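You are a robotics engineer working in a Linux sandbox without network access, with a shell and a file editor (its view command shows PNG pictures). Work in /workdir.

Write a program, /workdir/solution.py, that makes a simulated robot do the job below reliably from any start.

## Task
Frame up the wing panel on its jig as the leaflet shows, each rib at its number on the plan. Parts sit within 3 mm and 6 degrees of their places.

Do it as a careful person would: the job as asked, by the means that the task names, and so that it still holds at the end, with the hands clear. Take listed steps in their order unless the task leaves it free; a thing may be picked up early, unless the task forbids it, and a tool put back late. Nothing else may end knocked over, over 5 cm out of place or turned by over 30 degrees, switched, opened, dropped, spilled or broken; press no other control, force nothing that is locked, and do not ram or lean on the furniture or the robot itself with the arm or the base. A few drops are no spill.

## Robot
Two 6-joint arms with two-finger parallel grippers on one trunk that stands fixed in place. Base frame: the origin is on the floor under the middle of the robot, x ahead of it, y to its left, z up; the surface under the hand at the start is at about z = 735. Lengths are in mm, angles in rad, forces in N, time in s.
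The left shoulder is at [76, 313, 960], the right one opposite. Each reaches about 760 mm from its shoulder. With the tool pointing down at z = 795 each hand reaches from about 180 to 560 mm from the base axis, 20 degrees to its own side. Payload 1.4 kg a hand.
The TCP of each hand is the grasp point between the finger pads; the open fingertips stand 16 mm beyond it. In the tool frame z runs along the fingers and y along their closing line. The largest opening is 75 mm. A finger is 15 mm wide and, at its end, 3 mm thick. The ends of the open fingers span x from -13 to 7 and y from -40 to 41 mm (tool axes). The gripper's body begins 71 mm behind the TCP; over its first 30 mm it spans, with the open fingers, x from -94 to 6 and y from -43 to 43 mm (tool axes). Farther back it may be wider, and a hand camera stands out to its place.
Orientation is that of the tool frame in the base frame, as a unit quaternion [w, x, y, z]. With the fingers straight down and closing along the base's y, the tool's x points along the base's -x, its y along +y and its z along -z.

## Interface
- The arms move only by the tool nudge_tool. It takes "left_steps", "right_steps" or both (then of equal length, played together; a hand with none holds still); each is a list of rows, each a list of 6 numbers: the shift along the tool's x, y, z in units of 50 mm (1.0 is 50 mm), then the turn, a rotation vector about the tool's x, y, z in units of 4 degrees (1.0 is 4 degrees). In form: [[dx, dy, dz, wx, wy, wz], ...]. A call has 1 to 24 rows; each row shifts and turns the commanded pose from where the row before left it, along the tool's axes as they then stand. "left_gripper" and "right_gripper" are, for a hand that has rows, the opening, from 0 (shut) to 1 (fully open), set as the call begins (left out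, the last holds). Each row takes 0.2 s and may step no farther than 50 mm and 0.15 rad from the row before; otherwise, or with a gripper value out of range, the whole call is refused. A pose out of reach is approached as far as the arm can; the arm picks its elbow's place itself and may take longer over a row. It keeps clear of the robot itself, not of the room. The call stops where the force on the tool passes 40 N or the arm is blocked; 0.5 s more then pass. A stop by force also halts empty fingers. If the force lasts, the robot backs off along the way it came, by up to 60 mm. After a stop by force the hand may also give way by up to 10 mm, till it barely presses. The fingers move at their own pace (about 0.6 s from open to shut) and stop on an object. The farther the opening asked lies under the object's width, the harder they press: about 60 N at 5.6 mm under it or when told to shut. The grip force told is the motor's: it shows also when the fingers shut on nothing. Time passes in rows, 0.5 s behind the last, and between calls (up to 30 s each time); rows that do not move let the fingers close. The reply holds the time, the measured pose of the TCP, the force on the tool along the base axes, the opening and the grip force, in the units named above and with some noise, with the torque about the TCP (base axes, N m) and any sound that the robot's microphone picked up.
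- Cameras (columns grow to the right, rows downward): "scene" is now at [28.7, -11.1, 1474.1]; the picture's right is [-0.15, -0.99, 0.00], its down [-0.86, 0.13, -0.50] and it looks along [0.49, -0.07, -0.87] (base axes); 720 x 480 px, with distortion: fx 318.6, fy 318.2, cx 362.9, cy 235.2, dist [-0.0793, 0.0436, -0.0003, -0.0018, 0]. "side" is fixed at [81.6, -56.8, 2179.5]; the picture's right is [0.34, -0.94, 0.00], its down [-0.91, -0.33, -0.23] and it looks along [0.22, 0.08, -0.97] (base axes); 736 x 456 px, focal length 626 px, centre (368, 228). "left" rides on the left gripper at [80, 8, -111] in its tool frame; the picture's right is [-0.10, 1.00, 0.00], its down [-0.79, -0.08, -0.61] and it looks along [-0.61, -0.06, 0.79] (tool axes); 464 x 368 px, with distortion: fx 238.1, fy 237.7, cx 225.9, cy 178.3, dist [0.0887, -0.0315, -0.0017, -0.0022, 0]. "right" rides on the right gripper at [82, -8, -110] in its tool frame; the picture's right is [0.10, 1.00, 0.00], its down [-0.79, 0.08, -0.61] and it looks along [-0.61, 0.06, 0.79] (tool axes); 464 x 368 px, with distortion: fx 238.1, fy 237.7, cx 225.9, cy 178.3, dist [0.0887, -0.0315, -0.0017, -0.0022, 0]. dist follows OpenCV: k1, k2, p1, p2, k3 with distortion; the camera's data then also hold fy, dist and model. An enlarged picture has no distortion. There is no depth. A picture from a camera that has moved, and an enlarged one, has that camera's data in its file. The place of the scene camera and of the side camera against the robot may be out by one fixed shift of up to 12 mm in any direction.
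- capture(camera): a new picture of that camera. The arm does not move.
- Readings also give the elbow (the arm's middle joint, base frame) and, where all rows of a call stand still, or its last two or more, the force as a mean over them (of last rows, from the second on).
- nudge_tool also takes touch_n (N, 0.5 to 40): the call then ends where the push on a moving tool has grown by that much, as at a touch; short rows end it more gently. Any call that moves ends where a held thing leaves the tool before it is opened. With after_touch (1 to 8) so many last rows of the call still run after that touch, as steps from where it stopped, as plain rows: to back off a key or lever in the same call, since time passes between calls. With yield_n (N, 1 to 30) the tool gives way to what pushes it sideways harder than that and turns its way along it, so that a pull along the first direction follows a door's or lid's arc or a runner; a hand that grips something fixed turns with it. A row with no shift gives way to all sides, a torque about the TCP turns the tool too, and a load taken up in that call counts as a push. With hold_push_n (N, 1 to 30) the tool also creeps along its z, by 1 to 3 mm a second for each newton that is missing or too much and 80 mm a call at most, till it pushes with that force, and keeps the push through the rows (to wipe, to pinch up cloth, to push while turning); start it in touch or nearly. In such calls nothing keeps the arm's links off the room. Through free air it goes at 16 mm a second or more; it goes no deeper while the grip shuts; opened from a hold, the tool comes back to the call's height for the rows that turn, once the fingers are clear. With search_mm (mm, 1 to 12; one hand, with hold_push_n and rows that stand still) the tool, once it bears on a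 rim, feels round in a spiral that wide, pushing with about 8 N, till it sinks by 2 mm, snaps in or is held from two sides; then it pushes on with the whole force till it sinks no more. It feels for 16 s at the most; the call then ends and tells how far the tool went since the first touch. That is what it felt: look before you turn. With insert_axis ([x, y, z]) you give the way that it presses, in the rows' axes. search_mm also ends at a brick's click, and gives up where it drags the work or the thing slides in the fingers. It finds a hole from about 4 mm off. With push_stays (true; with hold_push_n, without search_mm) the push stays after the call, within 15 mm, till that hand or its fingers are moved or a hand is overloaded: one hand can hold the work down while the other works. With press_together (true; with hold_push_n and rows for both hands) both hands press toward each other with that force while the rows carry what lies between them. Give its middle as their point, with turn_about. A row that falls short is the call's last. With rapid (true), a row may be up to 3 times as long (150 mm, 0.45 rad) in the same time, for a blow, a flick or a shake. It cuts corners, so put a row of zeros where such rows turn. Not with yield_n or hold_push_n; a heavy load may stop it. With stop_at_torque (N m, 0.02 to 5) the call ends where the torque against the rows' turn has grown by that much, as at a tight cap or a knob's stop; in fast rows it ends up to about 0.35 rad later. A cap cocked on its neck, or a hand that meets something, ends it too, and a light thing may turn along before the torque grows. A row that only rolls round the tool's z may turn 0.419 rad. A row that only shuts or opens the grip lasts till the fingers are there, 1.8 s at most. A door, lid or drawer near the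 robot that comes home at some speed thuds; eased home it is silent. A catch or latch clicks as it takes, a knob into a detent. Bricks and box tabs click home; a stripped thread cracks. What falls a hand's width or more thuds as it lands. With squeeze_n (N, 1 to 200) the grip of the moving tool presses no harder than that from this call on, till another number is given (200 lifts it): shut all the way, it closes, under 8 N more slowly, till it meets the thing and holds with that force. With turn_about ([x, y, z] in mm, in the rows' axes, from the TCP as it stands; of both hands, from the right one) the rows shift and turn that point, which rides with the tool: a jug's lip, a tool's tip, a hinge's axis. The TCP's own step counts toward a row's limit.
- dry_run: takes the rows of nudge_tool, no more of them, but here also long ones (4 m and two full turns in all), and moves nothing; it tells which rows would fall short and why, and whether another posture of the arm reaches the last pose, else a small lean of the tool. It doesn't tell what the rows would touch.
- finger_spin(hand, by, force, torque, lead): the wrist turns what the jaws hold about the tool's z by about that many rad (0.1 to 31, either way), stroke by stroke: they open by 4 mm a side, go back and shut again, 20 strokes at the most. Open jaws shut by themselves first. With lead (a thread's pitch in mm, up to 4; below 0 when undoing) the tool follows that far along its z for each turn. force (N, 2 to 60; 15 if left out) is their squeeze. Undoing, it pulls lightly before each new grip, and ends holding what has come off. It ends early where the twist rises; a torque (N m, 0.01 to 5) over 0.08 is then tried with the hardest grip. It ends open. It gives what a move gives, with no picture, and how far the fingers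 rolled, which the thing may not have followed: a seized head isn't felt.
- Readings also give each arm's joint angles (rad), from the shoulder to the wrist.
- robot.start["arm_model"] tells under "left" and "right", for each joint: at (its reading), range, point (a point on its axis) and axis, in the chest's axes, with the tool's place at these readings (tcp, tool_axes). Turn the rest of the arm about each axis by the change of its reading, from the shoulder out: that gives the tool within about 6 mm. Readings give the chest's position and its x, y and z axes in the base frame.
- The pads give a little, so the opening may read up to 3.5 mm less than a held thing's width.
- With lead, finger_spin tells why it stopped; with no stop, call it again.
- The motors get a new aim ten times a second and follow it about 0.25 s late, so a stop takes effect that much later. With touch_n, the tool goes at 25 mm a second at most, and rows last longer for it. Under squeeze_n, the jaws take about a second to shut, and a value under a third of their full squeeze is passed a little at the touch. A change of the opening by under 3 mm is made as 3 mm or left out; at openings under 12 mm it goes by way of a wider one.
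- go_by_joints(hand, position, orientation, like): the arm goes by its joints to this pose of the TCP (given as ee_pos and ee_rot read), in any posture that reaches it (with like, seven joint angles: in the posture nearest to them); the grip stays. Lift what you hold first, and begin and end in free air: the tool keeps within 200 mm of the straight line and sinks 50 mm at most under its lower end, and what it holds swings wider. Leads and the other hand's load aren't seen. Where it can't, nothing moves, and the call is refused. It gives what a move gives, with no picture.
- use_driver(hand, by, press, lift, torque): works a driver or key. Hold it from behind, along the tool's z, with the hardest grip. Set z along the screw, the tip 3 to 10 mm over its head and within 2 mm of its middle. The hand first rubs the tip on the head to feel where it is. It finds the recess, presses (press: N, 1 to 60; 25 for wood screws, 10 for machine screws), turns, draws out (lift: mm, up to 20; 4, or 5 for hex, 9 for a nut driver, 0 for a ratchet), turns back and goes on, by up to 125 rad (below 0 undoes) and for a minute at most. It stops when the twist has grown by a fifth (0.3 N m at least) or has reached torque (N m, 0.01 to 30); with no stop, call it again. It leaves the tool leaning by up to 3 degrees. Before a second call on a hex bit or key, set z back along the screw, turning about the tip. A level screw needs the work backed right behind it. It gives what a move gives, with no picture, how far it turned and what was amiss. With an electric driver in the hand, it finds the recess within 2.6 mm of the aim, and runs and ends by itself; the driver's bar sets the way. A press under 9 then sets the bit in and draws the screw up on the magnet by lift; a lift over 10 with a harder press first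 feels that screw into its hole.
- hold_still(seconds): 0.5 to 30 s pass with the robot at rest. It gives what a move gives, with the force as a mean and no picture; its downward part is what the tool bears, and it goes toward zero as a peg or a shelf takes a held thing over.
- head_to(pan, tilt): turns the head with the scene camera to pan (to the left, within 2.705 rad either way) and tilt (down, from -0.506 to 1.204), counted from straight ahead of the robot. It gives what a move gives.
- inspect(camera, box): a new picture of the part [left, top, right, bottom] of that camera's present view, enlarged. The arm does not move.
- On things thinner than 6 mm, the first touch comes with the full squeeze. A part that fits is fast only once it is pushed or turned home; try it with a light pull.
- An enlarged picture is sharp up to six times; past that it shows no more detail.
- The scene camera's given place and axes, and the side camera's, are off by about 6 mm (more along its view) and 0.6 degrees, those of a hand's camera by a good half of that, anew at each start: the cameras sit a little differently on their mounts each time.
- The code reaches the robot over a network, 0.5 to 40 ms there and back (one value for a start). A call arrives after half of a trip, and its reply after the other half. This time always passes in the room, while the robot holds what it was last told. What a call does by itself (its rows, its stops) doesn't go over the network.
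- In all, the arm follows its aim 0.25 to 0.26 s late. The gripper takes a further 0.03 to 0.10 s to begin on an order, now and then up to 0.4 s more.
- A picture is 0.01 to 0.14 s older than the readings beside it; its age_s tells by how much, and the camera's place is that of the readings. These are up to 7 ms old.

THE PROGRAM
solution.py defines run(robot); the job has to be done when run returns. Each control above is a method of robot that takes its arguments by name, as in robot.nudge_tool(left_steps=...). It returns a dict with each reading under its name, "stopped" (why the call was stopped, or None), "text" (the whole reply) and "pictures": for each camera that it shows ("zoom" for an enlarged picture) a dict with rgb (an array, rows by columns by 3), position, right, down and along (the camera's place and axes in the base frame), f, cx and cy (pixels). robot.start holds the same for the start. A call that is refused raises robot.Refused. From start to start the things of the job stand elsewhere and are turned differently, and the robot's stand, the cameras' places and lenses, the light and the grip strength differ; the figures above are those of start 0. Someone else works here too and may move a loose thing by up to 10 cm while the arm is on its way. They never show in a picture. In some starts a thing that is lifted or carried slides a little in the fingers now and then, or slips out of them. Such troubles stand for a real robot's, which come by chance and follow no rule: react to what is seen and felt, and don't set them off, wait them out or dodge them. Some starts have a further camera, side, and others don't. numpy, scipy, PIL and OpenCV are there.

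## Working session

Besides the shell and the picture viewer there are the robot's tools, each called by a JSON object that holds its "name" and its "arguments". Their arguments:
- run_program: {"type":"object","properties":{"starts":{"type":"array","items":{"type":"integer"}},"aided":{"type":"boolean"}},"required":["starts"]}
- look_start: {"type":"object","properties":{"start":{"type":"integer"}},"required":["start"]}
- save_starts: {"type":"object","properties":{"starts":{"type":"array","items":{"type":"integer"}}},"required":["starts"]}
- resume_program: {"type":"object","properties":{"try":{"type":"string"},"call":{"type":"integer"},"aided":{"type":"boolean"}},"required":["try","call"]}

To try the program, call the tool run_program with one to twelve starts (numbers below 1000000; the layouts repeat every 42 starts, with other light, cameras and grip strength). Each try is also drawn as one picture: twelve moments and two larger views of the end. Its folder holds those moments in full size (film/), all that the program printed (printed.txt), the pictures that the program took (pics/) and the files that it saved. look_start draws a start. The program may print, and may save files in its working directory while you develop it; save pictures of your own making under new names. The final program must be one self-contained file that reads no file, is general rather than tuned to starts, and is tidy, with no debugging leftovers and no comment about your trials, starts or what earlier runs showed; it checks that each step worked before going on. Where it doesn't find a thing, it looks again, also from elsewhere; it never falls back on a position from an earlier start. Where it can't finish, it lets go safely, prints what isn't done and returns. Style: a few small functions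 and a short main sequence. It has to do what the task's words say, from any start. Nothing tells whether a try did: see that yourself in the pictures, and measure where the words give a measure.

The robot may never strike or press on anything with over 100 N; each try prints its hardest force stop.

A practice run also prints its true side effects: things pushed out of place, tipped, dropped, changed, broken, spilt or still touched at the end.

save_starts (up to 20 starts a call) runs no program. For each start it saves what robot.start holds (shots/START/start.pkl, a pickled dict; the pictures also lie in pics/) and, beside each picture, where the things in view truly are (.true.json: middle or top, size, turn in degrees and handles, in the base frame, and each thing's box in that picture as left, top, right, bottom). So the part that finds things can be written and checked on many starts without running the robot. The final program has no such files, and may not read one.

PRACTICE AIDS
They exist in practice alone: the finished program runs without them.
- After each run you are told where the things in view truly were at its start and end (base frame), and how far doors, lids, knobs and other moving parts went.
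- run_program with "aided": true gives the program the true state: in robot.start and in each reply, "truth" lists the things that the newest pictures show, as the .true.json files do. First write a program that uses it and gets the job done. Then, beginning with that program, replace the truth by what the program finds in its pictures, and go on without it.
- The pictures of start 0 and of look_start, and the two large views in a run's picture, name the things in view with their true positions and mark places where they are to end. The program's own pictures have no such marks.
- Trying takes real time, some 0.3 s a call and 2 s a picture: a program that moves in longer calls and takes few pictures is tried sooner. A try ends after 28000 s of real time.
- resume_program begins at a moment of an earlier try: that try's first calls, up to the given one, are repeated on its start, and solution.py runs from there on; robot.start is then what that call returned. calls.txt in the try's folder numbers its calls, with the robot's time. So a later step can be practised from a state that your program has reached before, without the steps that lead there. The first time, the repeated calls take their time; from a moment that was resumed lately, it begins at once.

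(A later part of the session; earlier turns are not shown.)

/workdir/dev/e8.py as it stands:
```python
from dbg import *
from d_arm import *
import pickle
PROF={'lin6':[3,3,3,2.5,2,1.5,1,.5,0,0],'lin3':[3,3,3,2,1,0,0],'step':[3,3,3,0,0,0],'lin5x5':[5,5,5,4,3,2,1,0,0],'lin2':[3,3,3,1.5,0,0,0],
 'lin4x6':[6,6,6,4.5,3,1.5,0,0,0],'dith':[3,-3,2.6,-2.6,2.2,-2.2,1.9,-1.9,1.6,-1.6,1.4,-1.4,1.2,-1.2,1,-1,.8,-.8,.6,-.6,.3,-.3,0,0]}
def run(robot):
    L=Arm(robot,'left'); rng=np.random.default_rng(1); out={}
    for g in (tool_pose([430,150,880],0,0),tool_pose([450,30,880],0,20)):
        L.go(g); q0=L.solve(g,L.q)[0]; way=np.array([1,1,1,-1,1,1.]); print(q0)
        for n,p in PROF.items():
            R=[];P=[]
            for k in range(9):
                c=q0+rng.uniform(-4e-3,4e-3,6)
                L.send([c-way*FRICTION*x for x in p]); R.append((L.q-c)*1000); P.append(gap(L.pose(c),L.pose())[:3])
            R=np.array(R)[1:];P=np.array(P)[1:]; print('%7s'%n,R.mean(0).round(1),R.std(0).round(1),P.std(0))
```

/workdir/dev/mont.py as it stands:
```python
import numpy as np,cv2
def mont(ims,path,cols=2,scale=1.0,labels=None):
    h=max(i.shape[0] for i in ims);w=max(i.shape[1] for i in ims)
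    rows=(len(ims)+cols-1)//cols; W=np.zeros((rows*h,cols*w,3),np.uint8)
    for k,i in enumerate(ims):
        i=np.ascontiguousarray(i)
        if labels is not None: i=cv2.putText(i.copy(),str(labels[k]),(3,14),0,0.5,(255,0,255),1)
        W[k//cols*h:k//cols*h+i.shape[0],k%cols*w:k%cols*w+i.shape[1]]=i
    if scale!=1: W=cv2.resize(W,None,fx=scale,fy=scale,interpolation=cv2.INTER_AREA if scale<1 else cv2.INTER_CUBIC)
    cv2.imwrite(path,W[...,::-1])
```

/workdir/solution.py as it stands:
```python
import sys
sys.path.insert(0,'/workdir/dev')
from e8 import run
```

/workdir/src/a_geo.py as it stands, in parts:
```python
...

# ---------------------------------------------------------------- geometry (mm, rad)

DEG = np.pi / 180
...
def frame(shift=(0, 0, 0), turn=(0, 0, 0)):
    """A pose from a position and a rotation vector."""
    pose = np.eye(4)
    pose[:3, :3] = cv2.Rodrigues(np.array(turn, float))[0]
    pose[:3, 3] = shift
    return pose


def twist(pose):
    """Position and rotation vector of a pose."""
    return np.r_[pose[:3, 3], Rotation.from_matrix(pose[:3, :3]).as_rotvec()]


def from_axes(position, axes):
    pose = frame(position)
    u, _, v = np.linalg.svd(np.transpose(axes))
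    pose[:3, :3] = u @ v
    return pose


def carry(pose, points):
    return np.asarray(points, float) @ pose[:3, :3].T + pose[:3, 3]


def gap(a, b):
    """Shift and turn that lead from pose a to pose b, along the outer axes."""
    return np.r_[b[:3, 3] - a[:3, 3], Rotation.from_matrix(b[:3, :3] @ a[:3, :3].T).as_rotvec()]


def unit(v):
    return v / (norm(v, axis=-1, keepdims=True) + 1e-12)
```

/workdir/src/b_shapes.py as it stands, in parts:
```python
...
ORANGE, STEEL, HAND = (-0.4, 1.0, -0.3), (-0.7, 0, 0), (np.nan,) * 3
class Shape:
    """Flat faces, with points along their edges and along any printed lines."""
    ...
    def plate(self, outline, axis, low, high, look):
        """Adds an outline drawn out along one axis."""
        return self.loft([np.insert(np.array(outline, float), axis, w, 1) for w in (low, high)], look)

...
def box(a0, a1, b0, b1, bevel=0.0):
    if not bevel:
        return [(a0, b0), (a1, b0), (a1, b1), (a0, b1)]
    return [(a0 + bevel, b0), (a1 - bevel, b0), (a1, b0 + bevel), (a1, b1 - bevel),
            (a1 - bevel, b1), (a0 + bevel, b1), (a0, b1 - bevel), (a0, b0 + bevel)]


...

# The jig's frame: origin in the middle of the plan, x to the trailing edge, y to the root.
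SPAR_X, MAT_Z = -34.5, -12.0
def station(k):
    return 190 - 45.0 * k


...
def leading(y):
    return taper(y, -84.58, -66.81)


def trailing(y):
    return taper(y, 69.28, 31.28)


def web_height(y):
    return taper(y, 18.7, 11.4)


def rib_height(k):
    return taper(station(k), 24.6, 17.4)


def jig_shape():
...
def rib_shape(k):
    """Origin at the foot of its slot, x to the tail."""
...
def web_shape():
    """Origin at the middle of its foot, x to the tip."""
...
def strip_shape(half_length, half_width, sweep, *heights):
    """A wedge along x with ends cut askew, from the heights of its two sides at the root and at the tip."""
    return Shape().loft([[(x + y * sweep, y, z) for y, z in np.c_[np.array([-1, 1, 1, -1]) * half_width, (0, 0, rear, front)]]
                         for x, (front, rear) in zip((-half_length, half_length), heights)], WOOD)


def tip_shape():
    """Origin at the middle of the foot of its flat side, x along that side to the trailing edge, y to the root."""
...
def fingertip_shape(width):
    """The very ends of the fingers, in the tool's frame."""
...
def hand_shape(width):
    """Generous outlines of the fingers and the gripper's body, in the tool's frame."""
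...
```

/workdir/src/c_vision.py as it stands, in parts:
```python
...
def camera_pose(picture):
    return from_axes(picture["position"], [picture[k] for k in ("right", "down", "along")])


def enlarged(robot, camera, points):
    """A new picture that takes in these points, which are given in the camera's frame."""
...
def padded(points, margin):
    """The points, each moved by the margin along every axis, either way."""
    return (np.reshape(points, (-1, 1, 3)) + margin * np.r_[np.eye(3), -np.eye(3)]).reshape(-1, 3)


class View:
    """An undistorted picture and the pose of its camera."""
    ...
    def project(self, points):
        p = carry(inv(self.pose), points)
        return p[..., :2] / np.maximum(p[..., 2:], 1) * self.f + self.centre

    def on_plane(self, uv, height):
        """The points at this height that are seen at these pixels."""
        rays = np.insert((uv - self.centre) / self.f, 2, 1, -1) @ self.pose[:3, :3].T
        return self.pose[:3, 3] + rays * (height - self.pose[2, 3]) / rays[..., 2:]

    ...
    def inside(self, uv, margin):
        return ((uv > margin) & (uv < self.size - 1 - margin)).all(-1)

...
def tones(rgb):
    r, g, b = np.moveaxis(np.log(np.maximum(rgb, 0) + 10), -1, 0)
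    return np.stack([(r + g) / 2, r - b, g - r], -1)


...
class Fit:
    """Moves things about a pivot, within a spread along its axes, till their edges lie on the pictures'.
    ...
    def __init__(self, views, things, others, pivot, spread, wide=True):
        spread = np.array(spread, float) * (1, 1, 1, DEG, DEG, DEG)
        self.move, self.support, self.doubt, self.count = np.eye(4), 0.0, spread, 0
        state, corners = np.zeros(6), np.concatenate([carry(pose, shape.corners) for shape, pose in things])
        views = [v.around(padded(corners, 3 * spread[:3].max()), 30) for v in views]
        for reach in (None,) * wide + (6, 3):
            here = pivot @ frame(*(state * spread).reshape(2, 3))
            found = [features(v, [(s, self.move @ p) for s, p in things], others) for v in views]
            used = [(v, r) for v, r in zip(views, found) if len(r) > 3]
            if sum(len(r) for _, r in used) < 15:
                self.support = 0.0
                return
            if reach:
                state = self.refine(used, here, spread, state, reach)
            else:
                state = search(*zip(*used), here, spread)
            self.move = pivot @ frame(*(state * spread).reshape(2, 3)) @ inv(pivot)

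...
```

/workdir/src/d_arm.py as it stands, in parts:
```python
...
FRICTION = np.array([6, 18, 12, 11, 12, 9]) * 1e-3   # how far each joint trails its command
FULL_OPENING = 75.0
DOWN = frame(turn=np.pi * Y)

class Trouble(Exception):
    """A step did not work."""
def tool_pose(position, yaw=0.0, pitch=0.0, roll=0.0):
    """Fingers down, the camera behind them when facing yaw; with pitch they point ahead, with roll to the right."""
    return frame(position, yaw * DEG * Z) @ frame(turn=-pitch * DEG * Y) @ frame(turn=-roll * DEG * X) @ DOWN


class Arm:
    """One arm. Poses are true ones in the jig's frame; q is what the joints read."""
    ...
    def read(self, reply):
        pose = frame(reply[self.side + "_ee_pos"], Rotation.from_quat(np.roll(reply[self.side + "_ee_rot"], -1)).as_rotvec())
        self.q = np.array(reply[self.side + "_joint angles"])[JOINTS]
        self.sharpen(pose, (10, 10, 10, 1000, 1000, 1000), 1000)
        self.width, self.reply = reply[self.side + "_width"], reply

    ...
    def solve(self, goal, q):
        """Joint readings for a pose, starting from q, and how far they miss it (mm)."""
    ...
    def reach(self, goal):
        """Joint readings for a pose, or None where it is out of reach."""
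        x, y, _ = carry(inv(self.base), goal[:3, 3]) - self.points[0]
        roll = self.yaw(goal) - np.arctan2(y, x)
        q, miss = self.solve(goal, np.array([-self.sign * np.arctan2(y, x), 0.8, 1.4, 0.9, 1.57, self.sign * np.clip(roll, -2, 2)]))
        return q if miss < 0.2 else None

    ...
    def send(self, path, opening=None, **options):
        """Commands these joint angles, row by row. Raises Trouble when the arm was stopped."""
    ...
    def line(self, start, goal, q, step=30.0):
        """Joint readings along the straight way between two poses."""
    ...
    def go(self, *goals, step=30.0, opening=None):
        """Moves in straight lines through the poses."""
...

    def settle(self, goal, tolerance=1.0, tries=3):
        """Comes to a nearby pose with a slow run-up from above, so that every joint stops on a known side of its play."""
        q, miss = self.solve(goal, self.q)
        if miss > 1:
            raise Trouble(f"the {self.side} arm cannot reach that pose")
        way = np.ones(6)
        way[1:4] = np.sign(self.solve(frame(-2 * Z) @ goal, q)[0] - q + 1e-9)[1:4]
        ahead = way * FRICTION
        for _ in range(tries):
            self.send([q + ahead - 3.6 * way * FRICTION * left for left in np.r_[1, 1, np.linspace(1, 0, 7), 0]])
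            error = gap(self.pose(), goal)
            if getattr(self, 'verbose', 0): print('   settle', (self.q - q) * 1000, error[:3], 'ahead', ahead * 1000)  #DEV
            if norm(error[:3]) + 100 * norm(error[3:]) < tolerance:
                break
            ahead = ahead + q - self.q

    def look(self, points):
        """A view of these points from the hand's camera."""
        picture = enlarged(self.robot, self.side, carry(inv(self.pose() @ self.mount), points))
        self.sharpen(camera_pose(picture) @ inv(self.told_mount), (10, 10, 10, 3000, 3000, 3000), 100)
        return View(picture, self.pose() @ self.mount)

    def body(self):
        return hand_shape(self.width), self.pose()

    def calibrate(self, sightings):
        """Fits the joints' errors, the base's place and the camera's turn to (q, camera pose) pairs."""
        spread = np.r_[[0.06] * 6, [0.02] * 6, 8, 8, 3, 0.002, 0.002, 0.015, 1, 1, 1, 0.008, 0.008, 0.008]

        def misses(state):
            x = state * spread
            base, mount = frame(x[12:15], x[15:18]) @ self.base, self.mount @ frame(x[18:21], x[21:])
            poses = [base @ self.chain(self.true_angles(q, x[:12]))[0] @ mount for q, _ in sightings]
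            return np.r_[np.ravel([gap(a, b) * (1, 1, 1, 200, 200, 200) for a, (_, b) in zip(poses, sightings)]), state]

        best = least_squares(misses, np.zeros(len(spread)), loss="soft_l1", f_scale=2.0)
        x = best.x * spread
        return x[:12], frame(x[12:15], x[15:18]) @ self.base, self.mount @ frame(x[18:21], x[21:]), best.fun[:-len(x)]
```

```bash
cd /workdir/src; cat > e_bench.py <<'E'
from d_arm import *
# ---------------------------------------------------------------- the kit and the bench

JIG_TOP = 759.0     # above the floor
FINGERTIPS = np.array([1.5, 0, 16])
FINGER_FIT = [3, 3, 3, 0.05, 0.05, 0.05]
CALIBRATION_POSES = [((-20, 100, 130), 0, 0, 0), ((-20, 120, 60), -70, 15, 0), ((0, 150, 60), 10, 25, 0),
                     ((-50, 40, 70), -20, 0, 15), ((10, 10, 60), -45, 25, -15), ((-40, 150, 70), 40, -10, 0),
                     ((-60, 60, 50), -100, 10, 0)]


class Part:
    """A part that is long along its own x and is taken by its two sides.

    place: where it belongs. grasp: where the fingertips go, in its own frame. entry: how far above its place
    it first meets something. floor: how low the fingertips may go there. pose: where it was last seen.
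    """

    def __init__(self, name, shape, place, grasp, entry, floor=0.0):
        self.name, self.shape, self.place, self.grasp = name, shape, place, np.array(grasp, float)
        self.entry, self.floor, self.pose, self.done = entry, floor, None, False
        low, high = shape.corners.min(0), shape.corners.max(0)
        (self.length, self.width, self.height), self.middle = high - low, (low + high) / 2
        self.foot = shape.corners[shape.corners[:, 2] < 0.1]
        self.long = self.length > 300

    def off(self, pose, goal):
        """The largest distance of its foot from the goal: sideways, and in height."""
        error = carry(pose, self.foot) - carry(goal, self.foot)
        return np.abs(error[:, :2]).max(), np.abs(error[:, 2]).max()

    def stretch(self, pose, start, end):
        """Its corners, with the ends cut off at these places along it."""
        return carry(pose, np.clip(self.shape.corners, (start, -np.inf, -np.inf), (end, np.inf, np.inf)))


def kit():
    """The parts in the leaflet's order."""
    def spanwise(x, y, yaw, z=0.0, slope=0.0):
        return frame((x, y, z), yaw * DEG * Z) @ frame(turn=slope * Y)

    return [
        Part("leading edge", strip_shape(192.2, 4.5, 0.049, (9.3, 17.45), (6.7, 12.6)),
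             spanwise(leading(6) - 4.5, 5.8, -87.18), (0, 0, 2), 12.4),
        Part("trailing edge", strip_shape(193.06, 10.94, -0.105, (7.15, 2), (7.15, 2)),
             spanwise(trailing(6) + 11, 5.8, -96.03), (0, 0, -2), 12.4),
        Part("spar web", web_shape(), spanwise(SPAR_X, 9.9, -90), (-14, 0, 4), 12.4),
        *(Part(f"rib W{k + 1}", rib_shape(k), frame((SPAR_X, station(k), 0)), (14, 0, rib_height(k) - 9), web_height(station(k)))
          for k in range(9)),
        Part("top spar", Shape().plate(box(-3, 3, 0, 6, 0.75), 0, -186, 186, ORANGE),
             spanwise(SPAR_X, 11.7, -90, web_height(11.7), 0.0202), (-21, 0, -3), 6),
        Part("tip block", tip_shape(), frame((-17.93, -173.05, 0)), (0, -23.5, 7.5), 17.5, floor=17)]


def mat_outline(view):
    """The outline in the picture of the largest green surface."""
    toned = tones(cv2.blur(view.rgb, (3, 3)))
    green = (toned[..., 2] > 0.22) & (toned[..., 2] + toned[..., 1] > 0.05)
    green = cv2.morphologyEx(green.astype(np.uint8), cv2.MORPH_OPEN, np.ones((3, 3), np.uint8))
    joined = cv2.morphologyEx(green, cv2.MORPH_CLOSE, np.ones((15, 15), np.uint8))
    outline = max(cv2.findContours(joined, cv2.RETR_EXTERNAL, cv2.CHAIN_APPROX_SIMPLE)[0], key=cv2.contourArea, default=None)
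    if outline is None or cv2.contourArea(outline) < 0.05 * green.size:
        raise Trouble("the green mat is not in view")
    return cv2.convexHull(outline)


def patches(view):
    """Outlines of the bright things that lie on the mat, the largest first."""
    mat = cv2.erode(cv2.fillPoly(np.zeros(view.size[::-1], np.uint8), [mat_outline(view)], 1), np.ones((3, 3), np.uint8)) > 0
    red, green = np.log(view.rgb[..., 0] + 10), tones(view.rgb)[..., 2]
    usual = np.median(green[mat])
    bright = mat & (green < 0.55 * usual) & (red > np.median(red[mat & (green > 0.9 * usual)]) + 0.3)
    outlines = cv2.findContours(bright.astype(np.uint8), cv2.RETR_EXTERNAL, cv2.CHAIN_APPROX_NONE)[0]
    return sorted((o[:, 0].astype(np.float32) for o in outlines if len(o) > 50), key=cv2.contourArea, reverse=True)


def lie(view, outline, height):
    """The length of an outline on the plane at this height, and its two poses there."""
    middle, sides, turn = cv2.minAreaRect(view.on_plane(outline, height)[:, :2].astype(np.float32))
    turn += 90 * (sides[1] > sides[0])
    return max(sides), [frame((*middle, height), (turn + flip) * DEG * Z) for flip in (0, 180)]


class Bench:
    """What is known of the jig, the parts and the two arms, in the jig's frame."""

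    def __init__(self, robot):
        self.robot, self.jig, self.parts = robot, jig_shape(), kit()
        self.arms = [Arm(robot, side) for side in ("left", "right")]
        self.eye, self.known = frame(-JIG_TOP * Z), False    # eye: what corrects the head camera's told pose
        self.head = self.lane = None
        for arm in self.arms:
            arm.base = self.eye

    def other(self, arm):
        return self.arms[arm is self.arms[0]]

    def built(self, but=None):
        return [(self.jig, np.eye(4))] + [(p.shape, p.pose) for p in self.parts if p.done and p is not but]

    def loose(self, but=None):
        return [(p.shape, p.pose) for p in self.parts if not p.done and p.pose is not None and p is not but]

    def hands(self):
        return [arm.body() for arm in self.arms]

    def head_view(self, points=None):
        whole = np.array([[-9, -9, 1], [9, 9, 1.]])
        picture = enlarged(self.robot, "scene", whole if points is None else carry(inv(self.eye @ self.head), points))
        self.head = camera_pose(picture)
        return View(picture, self.eye @ self.head)

    def survey(self):
        """Finds the jig and the loose parts with the head's camera."""
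        for arm in self.arms:
            arm.park()
        whole = self.head_view()
        mat = self.head_view(padded(whole.on_plane(mat_outline(whole)[:, 0], MAT_Z), 20))
        outlines = patches(mat)
        if not outlines:
            raise Trouble("nothing is seen on the mat")
        self.find_jig(mat, outlines[0])
        mat.pose = self.eye @ self.head
        self.find_parts(mat, outlines[1:])

    def find_jig(self, mat, outline):
        view = self.head_view(padded(mat.on_plane(outline, 0), 15))
        spread = [6, 6, 0.01, 0.01, 0.01, 1.5] if self.known else [6, 6, 12, 1, 1, 1.5]
        fits = [(Fit([view], [(s, guess @ p) for s, p in self.built()], [], guess, spread), guess)
                for guess in lie(mat, outline, 0)[1]]
        fit, guess = max(fits, key=lambda f: f[0].support)
        note('jig', [f.support for f, _ in fits], twist(fit.move @ guess), fit=fit)  #DEV
        if fit.support < 0.4:
            raise Trouble("the jig is not found")
        change = inv(fit.move @ guess)
        level = frame(turn=np.arctan2(change[1, 0], change[0, 0]) * Z)
        level[:3, 3] = carry(change, view.pose[:3, 3]) - carry(level, view.pose[:3, 3])
        self.eye, self.known = change @ self.eye, True
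        for arm in self.arms:
            arm.base = level @ arm.base

    def find_parts(self, mat, outlines):
        """Tries each loose part on each outline of about its length, and pairs them off by how well they fit."""
        wanted = [p for p in self.parts if not p.done]
        support, poses, views = np.zeros((len(wanted), len(outlines))), {}, []
        for j, outline in enumerate(outlines):
            points = padded(mat.on_plane(outline[::4], 0), 20)
            for i, part in enumerate(wanted):
                for rest in (MAT_Z, 0)[:1 + part.long]:
                    length, guesses = lie(mat, outline, rest + part.height / 2)
                    for guess in guesses if -9 < length - part.length < 20 else []:
                        view = next((v for v in views if v.inside(v.project(points), 0).all()), None)
                        if view is None:
                            view = self.head_view(padded(points, 70))
                            views.append(view)
                        pose = guess @ frame(-part.middle)
                        fit = Fit([view], [(part.shape, pose)], self.built(), guess, [4, 4, 0.7, 0.2, 0.2, 500 / part.length])
                        if fit.support > support[i, j]:
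                            support[i, j], poses[i, j] = fit.support, fit.move @ pose
        for part in wanted:
            part.pose = None
        note('parts', len(views), '\n', support)  #DEV
        for i, j in zip(*linear_sum_assignment(-support)):
            if support[i, j] > 0.4:
                wanted[i].pose = poses[i, j]
                note(wanted[i].name, support[i, j], deg(twist(poses[i, j])))  #DEV

    def register(self, view, others, spread):
        """Corrects a view's pose by the jig and what is built on it. Returns the correction."""
        fit = Fit([view], self.built(), others, view.pose, spread)
        note('   register', fit.support, fit.count, deg(twist(inv(view.pose) @ inv(fit.move) @ view.pose)), fit=fit)  #DEV
        if fit.support < 0.35:
            raise Trouble("the jig is not where it was")
        view.pose = inv(fit.move) @ view.pose
        return inv(fit.move)

    def calibrate(self, arm):
        """Learns where the fingertips and the hand's camera truly are, from views of the jig."""
        sightings, base = [], arm.base
        for (x, y, z), yaw, pitch, roll in CALIBRATION_POSES:
            goal = tool_pose((x, arm.sign * y, z), arm.sign * yaw, pitch, arm.sign * roll)
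            if arm.reach(goal) is None:
                continue
            arm.go(goal, opening=FULL_OPENING)
            arm.settle(goal, tries=1)
            if not sightings:
                arm.find_fingertips(self.built())
                mount = arm.mount
            view = arm.look(carry(arm.pose(), padded(FINGERTIPS, 120)))
            for spread in ([12, 12, 12, 3, 3, 3], [3, 3, 3, 1, 1, 1])[len(sightings) > 2:]:
                self.register(view, [(hand_shape(arm.width), view.pose @ inv(arm.mount))], spread)
            sightings.append((arm.q, view.pose))
            arm.calibrate(sightings, base, mount)
        arm.park()

    def sight(self, part, arm, spread):
        """Measures a part over the jig with both hands' cameras."""
        helper, views = self.other(arm), []
        for hand in (arm, helper):
            pose = arm.pose() @ arm.grip if arm.held else part.pose
            along = carry(inv(pose), hand.pose()[:3, 3])[0]
            if hand is arm:
                ahead = -np.sign(arm.grip[0, 0])
                ends = sorted((along - ahead * (30 if part.long else 70), along + ahead * 250))
            else:
                ends = along - 75, along + 75
            views.append(hand.look(padded(np.r_[part.stretch(pose, *ends), part.stretch(part.place, *ends)], 15)))
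            hand.local = self.register(views[-1], self.hands() + [(part.shape, pose)], [2.5, 2.5, 2.5, 0.5, 0.5, 0.5]) @ hand.local
        fit = Fit(views, [(part.shape, pose)], self.built() + self.hands(), pose @ frame(part.grasp), spread)
        note('  sight', part.name, fit.support, fit.count, 'moved', deg(twist(inv(pose @ frame(part.grasp)) @ fit.move @ pose @ frame(part.grasp))), 'doubt', deg(fit.doubt), fit=fit)  #DEV
        if fit.support < 0.4:
            raise Trouble(f"the {part.name} is not where it should be")
        part.pose = fit.move @ pose
        note('  at', deg(gap(part.place, part.pose)))  #DEV
        if arm.held:
            arm.grip = inv(arm.pose()) @ part.pose


E
python3 - <<'E'
p='/workdir/src/d_arm.py'
s=open(p).read()
a=s.index('    def calibrate')
s=s[:a]+'''    def find_fingertips(self, background):
        """Corrects the camera's place on the hand by where it sees the open fingertips."""
        tips = fingertip_shape(self.width)
        view = self.look(padded(carry(self.pose(), tips.corners), 12))
        fit = Fit([view], [(tips, self.pose())], background, self.pose(), [3, 3, 3, 0.05, 0.05, 0.05])
        note('fingertips', fit.support, twist(inv(self.pose()) @ fit.move @ self.pose()), fit=fit)  #DEV
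        if fit.support < 0.5:
            raise Trouble(f"the {self.side} fingertips are not seen")
        self.mount = inv(fit.move @ self.pose()) @ view.pose

    def calibrate(self, sightings, base, mount):
        """Fits the joints' errors, the base's place and the camera's turn to (q, camera pose) pairs."""
        spread = np.r_[[0.06] * 6, [0.02] * 6, 8, 8, 4, 0.002, 0.002, 0.015, 0.008, 0.008, 0.008]

        def adopt(state):
            x = state * spread
            turn = frame(FINGERTIPS, x[18:]) @ frame(-FINGERTIPS)
            self.errors, self.base, self.mount = x[:12], frame(x[12:15], x[15:18]) @ base, turn @ mount
            misses = [gap(self.pose(q) @ self.mount, seen) * (1, 1, 1, 200, 200, 200) for q, seen in sightings]
            return np.r_[np.ravel(misses), state]

        left = adopt(least_squares(adopt, np.zeros(len(spread)), loss="soft_l1", f_scale=2.0).x)
        if len(sightings) > 5: note('calibrated', self.errors * 1000, left[-9:], '\\n', left[:-21].reshape(-1, 6))  #DEV


'''
s=s.replace('''DOWN = frame''','''FINGERTIPS = np.array([1.5, 0, 16])
TRAVEL_Z = 85.0
DOWN = frame''')
a=s.index('    def settle'); b=s.index('    def look(self')
s=s[:a]+'''    def travel(self, goal, opening=None):
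        """Goes up, across and down to a pose."""
        start = self.pose()
        height = max(TRAVEL_Z, min(start[2, 3], goal[2, 3]))
        self.go(*(frame(max(height - p[2, 3], 0) * Z) @ p for p in (start, goal)), goal, opening=opening)

    def park(self, out=460.0, up=240.0):
        """Goes aside, clear of the mat."""
        self.travel(self.base @ tool_pose((250, self.sign * out, JIG_TOP + up), self.sign * 20))
        self.local = np.eye(4)

    def settle(self, goal, tolerance=1.0, tries=3):
        """Comes to a nearby pose with a slow run-up from above, so that every joint stops on a known side of its play."""
        q, miss = self.solve(goal, self.q)
        if miss > 1:
            raise Trouble(f"the {self.side} arm cannot reach that pose")
        way = np.ones(6)
        way[1:4] = np.sign(self.solve(frame(-2 * Z) @ goal, q)[0] - q + 1e-9)[1:4]
        ahead = way * FRICTION
        for _ in range(tries):
            self.send([q + ahead - 3.6 * way * FRICTION * left for left in np.r_[1, 1, np.linspace(1, 0, 7), 0]])
            error = gap(goal, self.pose())
            note('      settle', deg(error), (self.q - q) * 1000)  #DEV
            if norm(error[:2]) + abs(error[2]) / 3 + 100 * norm(error[3:]) < tolerance:
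                break
            ahead = ahead + 0.7 * (q - self.q)

    def lower(self, start, depth):
        """Goes straight down from the pose it has settled at."""
        ahead = self.aim - self.q
        path = self.line(start, frame(-depth * Z) @ start, self.q, step=2.5)
        self.send([q + ahead for q in path + path[-1:]])
        note('      lower', deg(gap(frame(-depth * Z) @ start, self.pose())), self.reply[self.side + '_contact_force'])  #DEV

    def fingers(self, opening):
        self.send([self.aim] * 4, opening)

'''+s[b:]
s=s.replace("FULL_OPENING = 75.0","JIG_TOP, FULL_OPENING = 759.0, 75.0")
open(p,'w').write(s)
p='/workdir/src/e_bench.py'
s=open(p).read()
s=s.replace('''JIG_TOP = 759.0     # above the floor
FINGERTIPS = np.array([1.5, 0, 16])
FINGER_FIT = [3, 3, 3, 0.05, 0.05, 0.05]
''','')
open(p,'w').write(s)
p='/workdir/src/a_geo.py'
s=open(p).read()
s=s.replace("# ---------------------------------------------------------------- geometry","from devlog import note, deg, checkpoint, resume  #DEV\n# ---------------------------------------------------------------- geometry")
open(p,'w').write(s)
E
cat > /workdir/dev/devlog.py <<'E'
import numpy as np, cv2, os, pickle, time
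np.set_printoptions(precision=2,suppress=True,linewidth=220)
N=[0]; T0=time.time(); SAVE=[True]
def deg(t): return np.array(t)*[1,1,1,57.3,57.3,57.3]
def overlay(fit,s=1.5,gamma=.8):
    out=[];k=0
    for v,r in getattr(fit,'used',[]):
        im=cv2.resize((255*(v.rgb/255)**gamma).astype(np.uint8),None,fx=s,fy=s,interpolation=cv2.INTER_CUBIC)
        for p,b,w in zip(v.project(r[:,:3]),fit.belief[k:k+len(r)],r[:,6]):
            cv2.circle(im,tuple(np.round(((p+.5)*s-.5)*16).astype(int)),12,((0,160,0) if w>.5 else (0,200,255)) if b>.5 else (255,0,0),-1,cv2.LINE_AA,4)
        k+=len(r); out.append(im)
    return out
def note(*a,fit=None):
    tag=''
    if fit is not None:
        N[0]+=1; tag='[f%d]'%N[0]
        if SAVE[0]:
            os.makedirs('dbg',exist_ok=True)
            pickle.dump(getattr(fit,'args',None),open('dbg/f%d.pkl'%N[0],'wb'))
    print(*[('%.2f'%x if isinstance(x,(float,np.floating)) else np.array(x) if isinstance(x,list) else x) for x in a],tag,flush=True)
def checkpoint(bench,tag):
    r=bench.robot
    if not SAVE[0]: return
    os.makedirs('dbg',exist_ok=True)
    for o in [bench]+bench.arms: o.robot=None
    pickle.dump((bench,r.start),open('dbg/%s.pkl'%tag.replace(' ','_'),'wb'))
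    for o in [bench]+bench.arms: o.robot=r
    print('== checkpoint',tag,'robot time',max(a.reply['time'] for a in bench.arms),'real %.0f cpu %.0f'%(time.time()-T0,time.process_time()),flush=True)
def resume(robot,path):
    bench,start=pickle.load(open(path,'rb'))
    class R:
        def __getattr__(s,k): return getattr(robot,k)
    r=R(); r.start=start; r.Refused=robot.Refused
    for o in [bench]+bench.arms: o.robot=r
    return bench
E
python3 - <<'E'
p='/workdir/src/c_vision.py'
s=open(p).read()
s=s.replace('''        spread = np.array(spread, float) * (1''','''        self.args = [(v.rgb.astype(np.uint8), v.pose.copy(), v.f, v.centre) for v in views], things, others, pivot, spread  #DEV
        spread = np.array(spread, float) * (1''')
open(p,'w').write(s)
E
cat > /workdir/src/f_job.py <<'E'
from e_bench import *
# ---------------------------------------------------------------- picking and placing

OPEN_BY = 15.0      # how much wider than a part the fingers open


def grips(part):
    """Ways to hold a part, as its pose in the tool's frame, each with a cost that grows with the tool's lean."""
    rolls = (0, 8, -8, 16, -16, 24, -24, 30, -30, 36, -36) if part.long else (0, 5, -5, 10, -10)
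    ways = [(abs(pitch - 5) + 4 * abs(roll), inv(tool_pose(part.grasp, yaw, pitch, roll) @ frame(-FINGERTIPS)))
            for yaw, pitch, roll in itertools.product((0, 180), (5, 15, 25, 33), rolls)]
    return sorted(ways, key=lambda way: way[0])


def can_hold(arm, grip, pose):
    """Whether the arm reaches a part at this pose with some room to spare, and can lift it."""
    tool = pose @ inv(grip)
    outward = unit((tool[:3, 3] - carry(arm.base, arm.points[0])) * (1, 1, 0))
    return all(arm.reach(frame(shift) @ tool) is not None for shift in (8 * outward, 8 * outward + 35 * Z))


def upright(grip):
    """The same grip once the pads have squared the part."""
    tool = inv(grip)
    tips = carry(tool, FINGERTIPS)
    side = Y * np.sign(tool[1, 1])
    along = unit(tool[:3, 2] * (1, 0, 1))
    return inv(from_axes(tips, [np.cross(side, along), side, along]) @ frame(-FINGERTIPS))


def best_move(arms, part, start, goal):
    """The cheapest (cost, arm, grip) that takes a part from one pose to another; the cost is infinite if none does."""
    for cost, grip in grips(part):
        for arm in arms:
            if can_hold(arm, upright(grip), goal) and can_hold(arm, grip, start):
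                return cost, arm, grip
    return np.inf, None, None


def plan(bench, part):
    """The arm, grip and goal of a part's next move: to its place, or to a stand from where it can be taken there."""
    arms = sorted(bench.arms, key=lambda arm: -arm.sign * carry(inv(arm.base), part.place[:3, 3])[1])
    cost, arm, grip = best_move(arms, part, part.pose, part.place)
    best = cost, arm, grip, part.place
    if cost > 30 and not part.long and bench.lane is not None:
        for along, turn in itertools.product((0, -50, 50), (0, np.pi)):
            stand = bench.lane @ frame(along * X, turn * Z) @ frame(-part.middle * (1, 1, 0))
            cost, arm, grip = best_move(arms, part, part.pose, stand)
            if cost + 30 < best[0]:
                cost += 30 + best_move(arms, part, stand, part.place)[0]
                best = min(best, (cost, arm, grip, stand), key=lambda move: move[0])
    if best[1] is None:
        raise Trouble(f"the {part.name} is out of reach")
    note('plan', part.name, best[0], best[1].side, deg(twist(inv(best[2]) @ DOWN)), deg(twist(best[3])))  #DEV
    return best[1:]


def pick(bench, part, arm, grip):
    clear = part.height - part.grasp[2]
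    arm.travel(frame((clear + 14) * Z) @ part.pose @ inv(grip), opening=part.width + OPEN_BY)
    for height in (clear + 14, clear + 5, clear + 5, clear + 5):
        hover = frame(height * Z) @ part.pose @ inv(grip)
        arm.settle(hover, tolerance=2)
        view = arm.look(padded(carry(part.pose, part.shape.corners), 25))
        fit = Fit([view], [(part.shape, part.pose)], bench.built(part) + bench.loose(part) + bench.hands(),
                  part.pose @ frame(part.grasp), [4, 4, 3, 0.3, 0.5, 1.2])
        note('  pick', fit.support, fit.count, deg(twist(inv(part.pose @ frame(part.grasp)) @ fit.move @ part.pose @ frame(part.grasp))), 'doubt', deg(fit.doubt), fit=fit)  #DEV
        if fit.support < 0.45:
            raise Trouble(f"the {part.name} is not where it was")
        part.pose = fit.move @ part.pose
        miss = gap(arm.pose(), frame(height * Z) @ part.pose @ inv(grip))
        if height < clear + 6 and norm(miss[:2]) < 2:
            break
    arm.lower(hover, height - miss[2])
    arm.fingers(0)
    note('  closed', arm.width, arm.reply[arm.side + '_finger_force'], deg(twist(inv(grip) @ inv(arm.pose()) @ part.pose)))  #DEV
    if not part.width - 3.8 < arm.width < part.width + 7:
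        raise Trouble(f"the {part.name} is not between the fingers")
    arm.held, arm.grip = part, inv(arm.pose()) @ part.pose
    arm.go(frame(25 * Z) @ arm.pose(), step=5)


def let_go(arm, part):
    arm.fingers(part.width + OPEN_BY)
    arm.held = None
    arm.go(frame(25 * Z) @ arm.pose(), step=6)


def set_down(bench, part, arm, stand):
    """Stands a held part on the mat."""
    hover = frame(8 * Z) @ stand @ inv(arm.grip)
    arm.travel(frame(10 * Z) @ hover)
    arm.settle(hover, tolerance=2)
    arm.lower(hover, 10)
    part.pose = stand
    let_go(arm, part)


def watch(helper, part):
    """Brings the free hand to where its camera sees the part's place from the side."""
    point = carry(part.place, part.grasp)[:2] + (0, helper.sign * 150 * part.long)
    yaws, backs = ((15, 35), (50, 80, 110)) if part.long else ((80, 60), (145, 175, 205, 240))
    for back, pitch, yaw in itertools.product(backs, (20, 30), yaws):
        goal = tool_pose((*point, 60), -helper.sign * yaw)
        goal = tool_pose(carry(goal, back * X), -helper.sign * yaw, pitch)
        if helper.reach(goal) is not None:
            helper.travel(goal, opening=FULL_OPENING)
            return helper.settle(goal, tries=1)
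    raise Trouble(f"the {helper.side} hand cannot see the place of the {part.name}")


def place(bench, part, arm):
    """Lines a held part up just above its place, lowers it, and lets go once it is down."""
    def above(height):
        return frame(height * Z) @ part.place @ inv(arm.grip)

    hover = part.entry + 2.5
    arm.travel(above(hover + 15))
    watch(bench.other(arm), part)
    arm.settle(above(hover + 15), tries=1)
    bench.sight(part, arm, [3, 1, 3, 6 if part.long else 2, 2, 1])
    for _ in range(5):
        for _ in range(4):
            arm.settle(above(hover))
            bench.sight(part, arm, [1.5, 1, 1.5, 1.5, 1, 0.5])
            aside, height = part.off(part.pose, frame(hover * Z) @ part.place)
            note('  hover off', aside, height)  #DEV
            if aside < 0.7 and height < 2.5:
                break
        tips = carry(above(0), fingertip_shape(arm.width).corners)[:, 2].min()
        rest = max(part.floor - tips, 0)
        arm.lower(above(hover), hover - rest + 1.5)
        bench.sight(part, arm, [1.5, 1, 2, 1.5, 1.5, 0.5])
        aside, height = part.off(part.pose, frame(rest * Z) @ part.place)
        note('  down off', aside, height, 'rest', rest)  #DEV
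        if aside < 1.5 and height < 3:
            break
        arm.go(frame(hover * Z) @ arm.pose(), step=5)
    else:
        raise Trouble(f"the {part.name} does not go in")
    let_go(arm, part)
    bench.sight(part, arm, [1, 1, 1 + rest, 1.5, 1, 0.5])
    aside, height = part.off(part.pose, part.place)
    part.done = aside < 2 and height < 2
    note('PLACED', part.name, part.done, aside, height)  #DEV


def build(bench, part):
    """Takes one part to its place."""
    for _ in range(4):
        if part.pose is None:
            bench.survey()
        arm, grip, goal = plan(bench, part)
        bench.other(arm).park(400, 130)
        if part.name == "spar web" and bench.lane is None:
            bench.lane = part.pose
        arm.local = np.eye(4)
        pick(bench, part, arm, grip)
        if goal is part.place:
            place(bench, part, arm)
        else:
            set_down(bench, part, arm, goal)
        if part.done:
            return
    raise Trouble(f"the {part.name} is not in its place")


def run(robot):
    bench = Bench(robot)
    robot.head_to(pan=0.0, tilt=1.05)
    bench.survey()
    for arm in bench.arms:
        bench.calibrate(arm)
    finish(bench)


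def finish(bench):
    for part in bench.parts:
        if not part.done:
            checkpoint(bench, part.name)  #DEV
            build(bench, part)
    for arm in bench.arms:
        arm.park()
E
cat > /workdir/dev/mk.sh <<'E'
#!/bin/bash
# makes solution.py one file from src/, with the log lines kept (dev) or dropped (final)
cd /workdir
python3 - "$@" <<'P'
import sys,glob,re
mode=sys.argv[1] if len(sys.argv)>1 else 'dev'
out=''
for f in sorted(glob.glob('src/[a-z]_*.py')):
    for l in open(f):
        if re.match(r'from [a-z]_\w+ import \*',l): continue
        if '#DEV' in l and mode=='final': continue
        out+=l
if mode!='final': out="import sys; sys.path.insert(0,'/workdir/dev')\n"+out
if mode=='resume': out+="\n\ndef run(robot):\n    finish(resume(robot,'/workdir/runs/%s/dbg/%s.pkl'))\n"%(sys.argv[2],sys.argv[3])
if mode=='extra': out+='\n\n'+open(sys.argv[2]).read()
open('solution.py','w').write(out)
P
E
cat > /workdir/dev/x1.py <<'E'
def run(robot):
    bench = Bench(robot)
    robot.head_to(pan=0.0, tilt=1.05)
    bench.survey()
    checkpoint(bench,'survey')
    for arm in bench.arms:
        bench.calibrate(arm)
    checkpoint(bench,'cal')
E
cd /workdir; dev/mk.sh extra dev/x1.py; python3 -c "import solution"
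```

```text
(no output)
```

{"name": "run_program", "arguments": {"starts": [0,12]}}

```text
start 0: the program crashed; ended at 8 s after 6 calls; force stops 0; side effects: none; picture: runs/015_start0/film.png
truly, at the start (base frame, mm): wing jig middle [443.0, -20.0, 761.0], turned -90.0 degrees; leading edge strip middle [630.0, -14.0, 767.0], turned -93.0 degrees; trailing edge strip middle [584.0, -14.0, 762.0], turned -84.0 degrees; slotted spar web middle [309.0, -10.0, 756.0], turned -90.0 degrees; numbered rib middle [411.0, -365.0, 759.0], turned -180.0 degrees; numbered rib middle [411.0, 332.0, 759.0], turned 180.0 degrees; numbered rib middle [523.0, -362.0, 758.0], turned 180.0 degrees; numbered rib middle [523.0, 334.0, 758.0], turned 180.0 degrees; numbered rib middle [355.0, -360.0, 758.0], turned -180.0 degrees; numbered rib middle [355.0, 337.0, 757.0], turned -180.0 degrees; numbered rib middle [467.0, -357.0, 757.0], turned 180.0 degrees; numbered rib middle [467.0, 339.0, 756.0], turned 180.0 degrees; numbered rib middle [579.0, 340.0, 756.0], turned 180.0 degrees; top spar middle [277.0, -20.0, 762.0], turned -90.0 degrees; wing tip block middle [586.0, -334.0, 753.0], turned -4.0 degrees; carbon arm middle [199.0, 684.0, 952.0], turned 3.0 degrees
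truly, at the end (base frame, mm): wing jig middle [443.0, -20.0, 761.0], turned -90.0 degrees; leading edge strip middle [630.0, -14.0, 767.0], turned -93.0 degrees; trailing edge strip middle [584.0, -14.0, 762.0], turned -84.0 degrees; slotted spar web middle [309.0, -10.0, 756.0], turned -90.0 degrees; numbered rib middle [411.0, -365.0, 759.0], turned -180.0 degrees; numbered rib middle [411.0, 332.0, 759.0], turned 180.0 degrees; numbered rib middle [523.0, -362.0, 758.0], turned 180.0 degrees; numbered rib middle [523.0, 334.0, 758.0], turned 180.0 degrees; numbered rib middle [355.0, -360.0, 758.0], turned -180.0 degrees; numbered rib middle [355.0, 337.0, 757.0], turned -180.0 degrees; numbered rib middle [467.0, -357.0, 757.0], turned 180.0 degrees; numbered rib middle [467.0, 339.0, 756.0], turned 180.0 degrees; numbered rib middle [579.0, 340.0, 756.0], turned 180.0 degrees; top spar middle [277.0, -20.0, 762.0], turned -90.0 degrees; wing tip block middle [586.0, -334.0, 753.0], turned -4.0 degrees; carbon arm middle [199.0, 684.0, 952.0], turned 3.0 degrees
Traceback (most recent call last):
  File "solution.py", line 1110, in run
    bench.survey()
    ~~~~~~~~~~~~^^
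  File "solution.py", line 826, in survey
    self.find_jig(mat, outlines[0])
    ~~~~~~~~~~~~~^^^^^^^^^^^^^^^^^^
  File "solution.py", line 836, in find_jig
    note('jig', [f.support for f, _ in fits], twist(fit.move @ guess), fit=fit)  #DEV
    ~~~~^^^^^^^^^^^^^^^^^^^^^^^^^^^^^^^^^^^^^^^^^^^^^^^^^^^^^^^^^^^^^^^^^^^^^^^
  File "/workdir/dev/devlog.py", line 19, in note
    pickle.dump(getattr(fit,'args',None),open('dbg/f%d.pkl'%N[0],'wb'))
    ~~~~~~~~~~~^^^^^^^^^^^^^^^^^^^^^^^^^^^^^^^^^^^^^^^^^^^^^^^^^^^^^^^^
_pickle.PicklingError: Can't pickle <class '<run_path>.Shape'>: import of module '<run_path>' failed

start 12: the program crashed; ended at 9 s after 6 calls; force stops 0; side effects: none; picture: runs/015_start12/film.png
truly, at the start (base frame, mm): wing jig middle [493.0, -20.0, 761.0], turned -90.0 degrees; leading edge strip middle [680.0, -14.0, 767.0], turned -93.0 degrees; trailing edge strip middle [634.0, -14.0, 762.0], turned -84.0 degrees; slotted spar web middle [359.0, -10.0, 756.0], turned -90.0 degrees; numbered rib middle [461.0, -365.0, 759.0], turned -180.0 degrees; numbered rib middle [461.0, 332.0, 759.0], turned 180.0 degrees; numbered rib middle [573.0, -362.0, 758.0], turned 180.0 degrees; numbered rib middle [573.0, 334.0, 758.0], turned 180.0 degrees; numbered rib middle [405.0, -360.0, 758.0], turned -180.0 degrees; numbered rib middle [405.0, 337.0, 757.0], turned -180.0 degrees; numbered rib middle [517.0, -357.0, 757.0], turned 180.0 degrees; numbered rib middle [517.0, 339.0, 756.0], turned 180.0 degrees; numbered rib middle [629.0, 340.0, 756.0], turned 180.0 degrees; top spar middle [327.0, -20.0, 762.0], turned -90.0 degrees; wing tip block middle [636.0, -334.0, 753.0], turned -4.0 degrees; green project board middle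 [505.0, -20.0, 747.0], turned -90.0 degrees
truly, at the end (base frame, mm): wing jig middle [493.0, -20.0, 761.0], turned -90.0 degrees; leading edge strip middle [680.0, -14.0, 767.0], turned -93.0 degrees; trailing edge strip middle [634.0, -14.0, 762.0], turned -84.0 degrees; slotted spar web middle [359.0, -10.0, 756.0], turned -90.0 degrees; numbered rib middle [461.0, -365.0, 759.0], turned -180.0 degrees; numbered rib middle [461.0, 332.0, 759.0], turned 180.0 degrees; numbered rib middle [573.0, -362.0, 758.0], turned 180.0 degrees; numbered rib middle [573.0, 334.0, 758.0], turned 180.0 degrees; numbered rib middle [405.0, -360.0, 758.0], turned -180.0 degrees; numbered rib middle [405.0, 337.0, 757.0], turned -180.0 degrees; numbered rib middle [517.0, -357.0, 757.0], turned 180.0 degrees; numbered rib middle [517.0, 339.0, 756.0], turned 180.0 degrees; numbered rib middle [629.0, 340.0, 756.0], turned 180.0 degrees; top spar middle [327.0, -20.0, 762.0], turned -90.0 degrees; wing tip block middle [636.0, -334.0, 753.0], turned -4.0 degrees; carbon arm middle [249.0, 684.0, 952.0], turned 3.0 degrees
Traceback (most recent call last):
  File "solution.py", line 1110, in run
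    bench.survey()
    ~~~~~~~~~~~~^^
  File "solution.py", line 826, in survey
    self.find_jig(mat, outlines[0])
    ~~~~~~~~~~~~~^^^^^^^^^^^^^^^^^^
  File "solution.py", line 836, in find_jig
    note('jig', [f.support for f, _ in fits], twist(fit.move @ guess), fit=fit)  #DEV
    ~~~~^^^^^^^^^^^^^^^^^^^^^^^^^^^^^^^^^^^^^^^^^^^^^^^^^^^^^^^^^^^^^^^^^^^^^^^
  File "/workdir/dev/devlog.py", line 19, in note
    pickle.dump(getattr(fit,'args',None),open('dbg/f%d.pkl'%N[0],'wb'))
    ~~~~~~~~~~~^^^^^^^^^^^^^^^^^^^^^^^^^^^^^^^^^^^^^^^^^^^^^^^^^^^^^^^^
_pickle.PicklingError: Can't pickle <class '<run_path>.Shape'>: import of module '<run_path>' failed
```

```bash
cd /workdir; wc -l src/*.py; python3 - <<'E'
p='/workdir/dev/mk.sh'
s=open(p).read()
s=s.replace("open('solution.py','w').write(out)","""if mode=='final': open('solution.py','w').write(out)
else:
    open('dev/whole.py','w').write(out)
    open('solution.py','w').write("import sys; sys.path.insert(0,'/workdir/dev')\\nimport shutil; shutil.copy('/workdir/dev/whole.py','whole_copy.txt')\\nfrom whole import run\\n# %d\\n"%(hash(out)%100000))""")
open(p,'w').write(s)
E
dev/mk.sh extra dev/x1.py; cat solution.py; wc -l dev/whole.py
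```

```text
   50 src/a_geo.py
  177 src/b_shapes.py
  260 src/c_vision.py
  223 src/d_arm.py
  215 src/e_bench.py
  183 src/f_job.py
 1108 total
import sys; sys.path.insert(0,'/workdir/dev')
import shutil; shutil.copy('/workdir/dev/whole.py','whole_copy.txt')
from whole import run
# 10792
1114 dev/whole.py
```

{"name": "run_program", "arguments": {"starts": [12], "aided": true}}

```text
start 12: the program crashed; ended at 9 s after 6 calls; force stops 0; side effects: none; picture: runs/016_start12/film.png
truly, at the start (base frame, mm): wing jig middle [493.0, -20.0, 761.0], turned -90.0 degrees; leading edge strip middle [680.0, -14.0, 767.0], turned -93.0 degrees; trailing edge strip middle [634.0, -14.0, 762.0], turned -84.0 degrees; slotted spar web middle [359.0, -10.0, 756.0], turned -90.0 degrees; numbered rib middle [461.0, -365.0, 759.0], turned -180.0 degrees; numbered rib middle [461.0, 332.0, 759.0], turned 180.0 degrees; numbered rib middle [573.0, -362.0, 758.0], turned 180.0 degrees; numbered rib middle [573.0, 334.0, 758.0], turned 180.0 degrees; numbered rib middle [405.0, -360.0, 758.0], turned -180.0 degrees; numbered rib middle [405.0, 337.0, 757.0], turned -180.0 degrees; numbered rib middle [517.0, -357.0, 757.0], turned 180.0 degrees; numbered rib middle [517.0, 339.0, 756.0], turned 180.0 degrees; numbered rib middle [629.0, 340.0, 756.0], turned 180.0 degrees; top spar middle [327.0, -20.0, 762.0], turned -90.0 degrees; wing tip block middle [636.0, -334.0, 753.0], turned -4.0 degrees; green project board middle [505.0, -20.0, 747.0], turned -90.0 degrees
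truly, at the end (base frame, mm): wing jig middle [493.0, -20.0, 761.0], turned -90.0 degrees; leading edge strip middle [680.0, -14.0, 767.0], turned -93.0 degrees; trailing edge strip middle [634.0, -14.0, 762.0], turned -84.0 degrees; slotted spar web middle [359.0, -10.0, 756.0], turned -90.0 degrees; numbered rib middle [461.0, -365.0, 759.0], turned -180.0 degrees; numbered rib middle [461.0, 332.0, 759.0], turned 180.0 degrees; numbered rib middle [573.0, -362.0, 758.0], turned 180.0 degrees; numbered rib middle [573.0, 334.0, 758.0], turned 180.0 degrees; numbered rib middle [405.0, -360.0, 758.0], turned -180.0 degrees; numbered rib middle [405.0, 337.0, 757.0], turned -180.0 degrees; numbered rib middle [517.0, -357.0, 757.0], turned 180.0 degrees; numbered rib middle [517.0, 339.0, 756.0], turned 180.0 degrees; numbered rib middle [629.0, 340.0, 756.0], turned 180.0 degrees; top spar middle [327.0, -20.0, 762.0], turned -90.0 degrees; wing tip block middle [636.0, -334.0, 753.0], turned -4.0 degrees; carbon arm middle [249.0, 684.0, 952.0], turned 3.0 degrees
jig [0.19 0.13] [486.69 -23.57   8.79  -0.02  -0.04   1.56] [f1]
Traceback (most recent call last):
  File "/workdir/dev/whole.py", line 1110, in run
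    bench.survey()
    ~~~~~~~~~~~~^^
  File "/workdir/dev/whole.py", line 826, in survey
    self.find_jig(mat, outlines[0])
    ~~~~~~~~~~~~~^^^^^^^^^^^^^^^^^^
  File "/workdir/dev/whole.py", line 838, in find_jig
    raise Trouble("the jig is not found")
whole.Trouble: the jig is not found
```

```bash
cd /workdir/dev; cat > vf.py <<'E'
"""vf.py RUN n n n ... : refit and draw"""
import sys,pickle,glob
sys.path.insert(0,'/workdir/dev')
from whole import *
from devlog import overlay
from mont import mont
def load(run,n):
    d=glob.glob('/workdir/runs/%s*'%run)[0]
    vs,things,others,pivot,spread=pickle.load(open('%s/dbg/f%s.pkl'%(d,n),'rb'))
    views=[View(dict(rgb=rgb,f=f,cx=c[0]+.5,cy=c[1]+.5),pose) for rgb,pose,f,c in vs]
    return views,things,others,pivot,spread
if __name__=='__main__':
    ims=[];lab=[]; s=1.0; cols=3
    for n in sys.argv[2:]:
        if n[0]=='s': s=float(n[1:]); continue
        if n[0]=='c': cols=int(n[1:]); continue
        raw=n[0]=='r'; a=load(sys.argv[1],n.lstrip('r'))
        if raw: o=[cv2.resize((255*(v.rgb/255)**.8).astype(np.uint8),None,fx=s,fy=s,interpolation=cv2.INTER_CUBIC) for v in a[0]]
        else:
            f=Fit(*a); print(n,'%.2f'%f.support,f.count,deg(twist(inv(a[3])@f.move@a[3]))); o=overlay(f,s)
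        ims+=o; lab+=[n]*len(o)
    mont(ims,'/workdir/pics/m.png',min(cols,len(ims)),labels=lab)
E
python3 vf.py 016 1 r1; ls ../runs/016_start12/pics
```

```text
1 0.19 414 [-0.71  6.47  8.79 -2.19 -0.41 -0.07]
000_left.json
000_left.png
000_right.json
000_right.png
000_scene.json
000_scene.png
000_side.json
000_side.png
005_zoom.json
005_zoom.png
006_zoom.json
006_zoom.png
007_zoom.json
007_zoom.png
```

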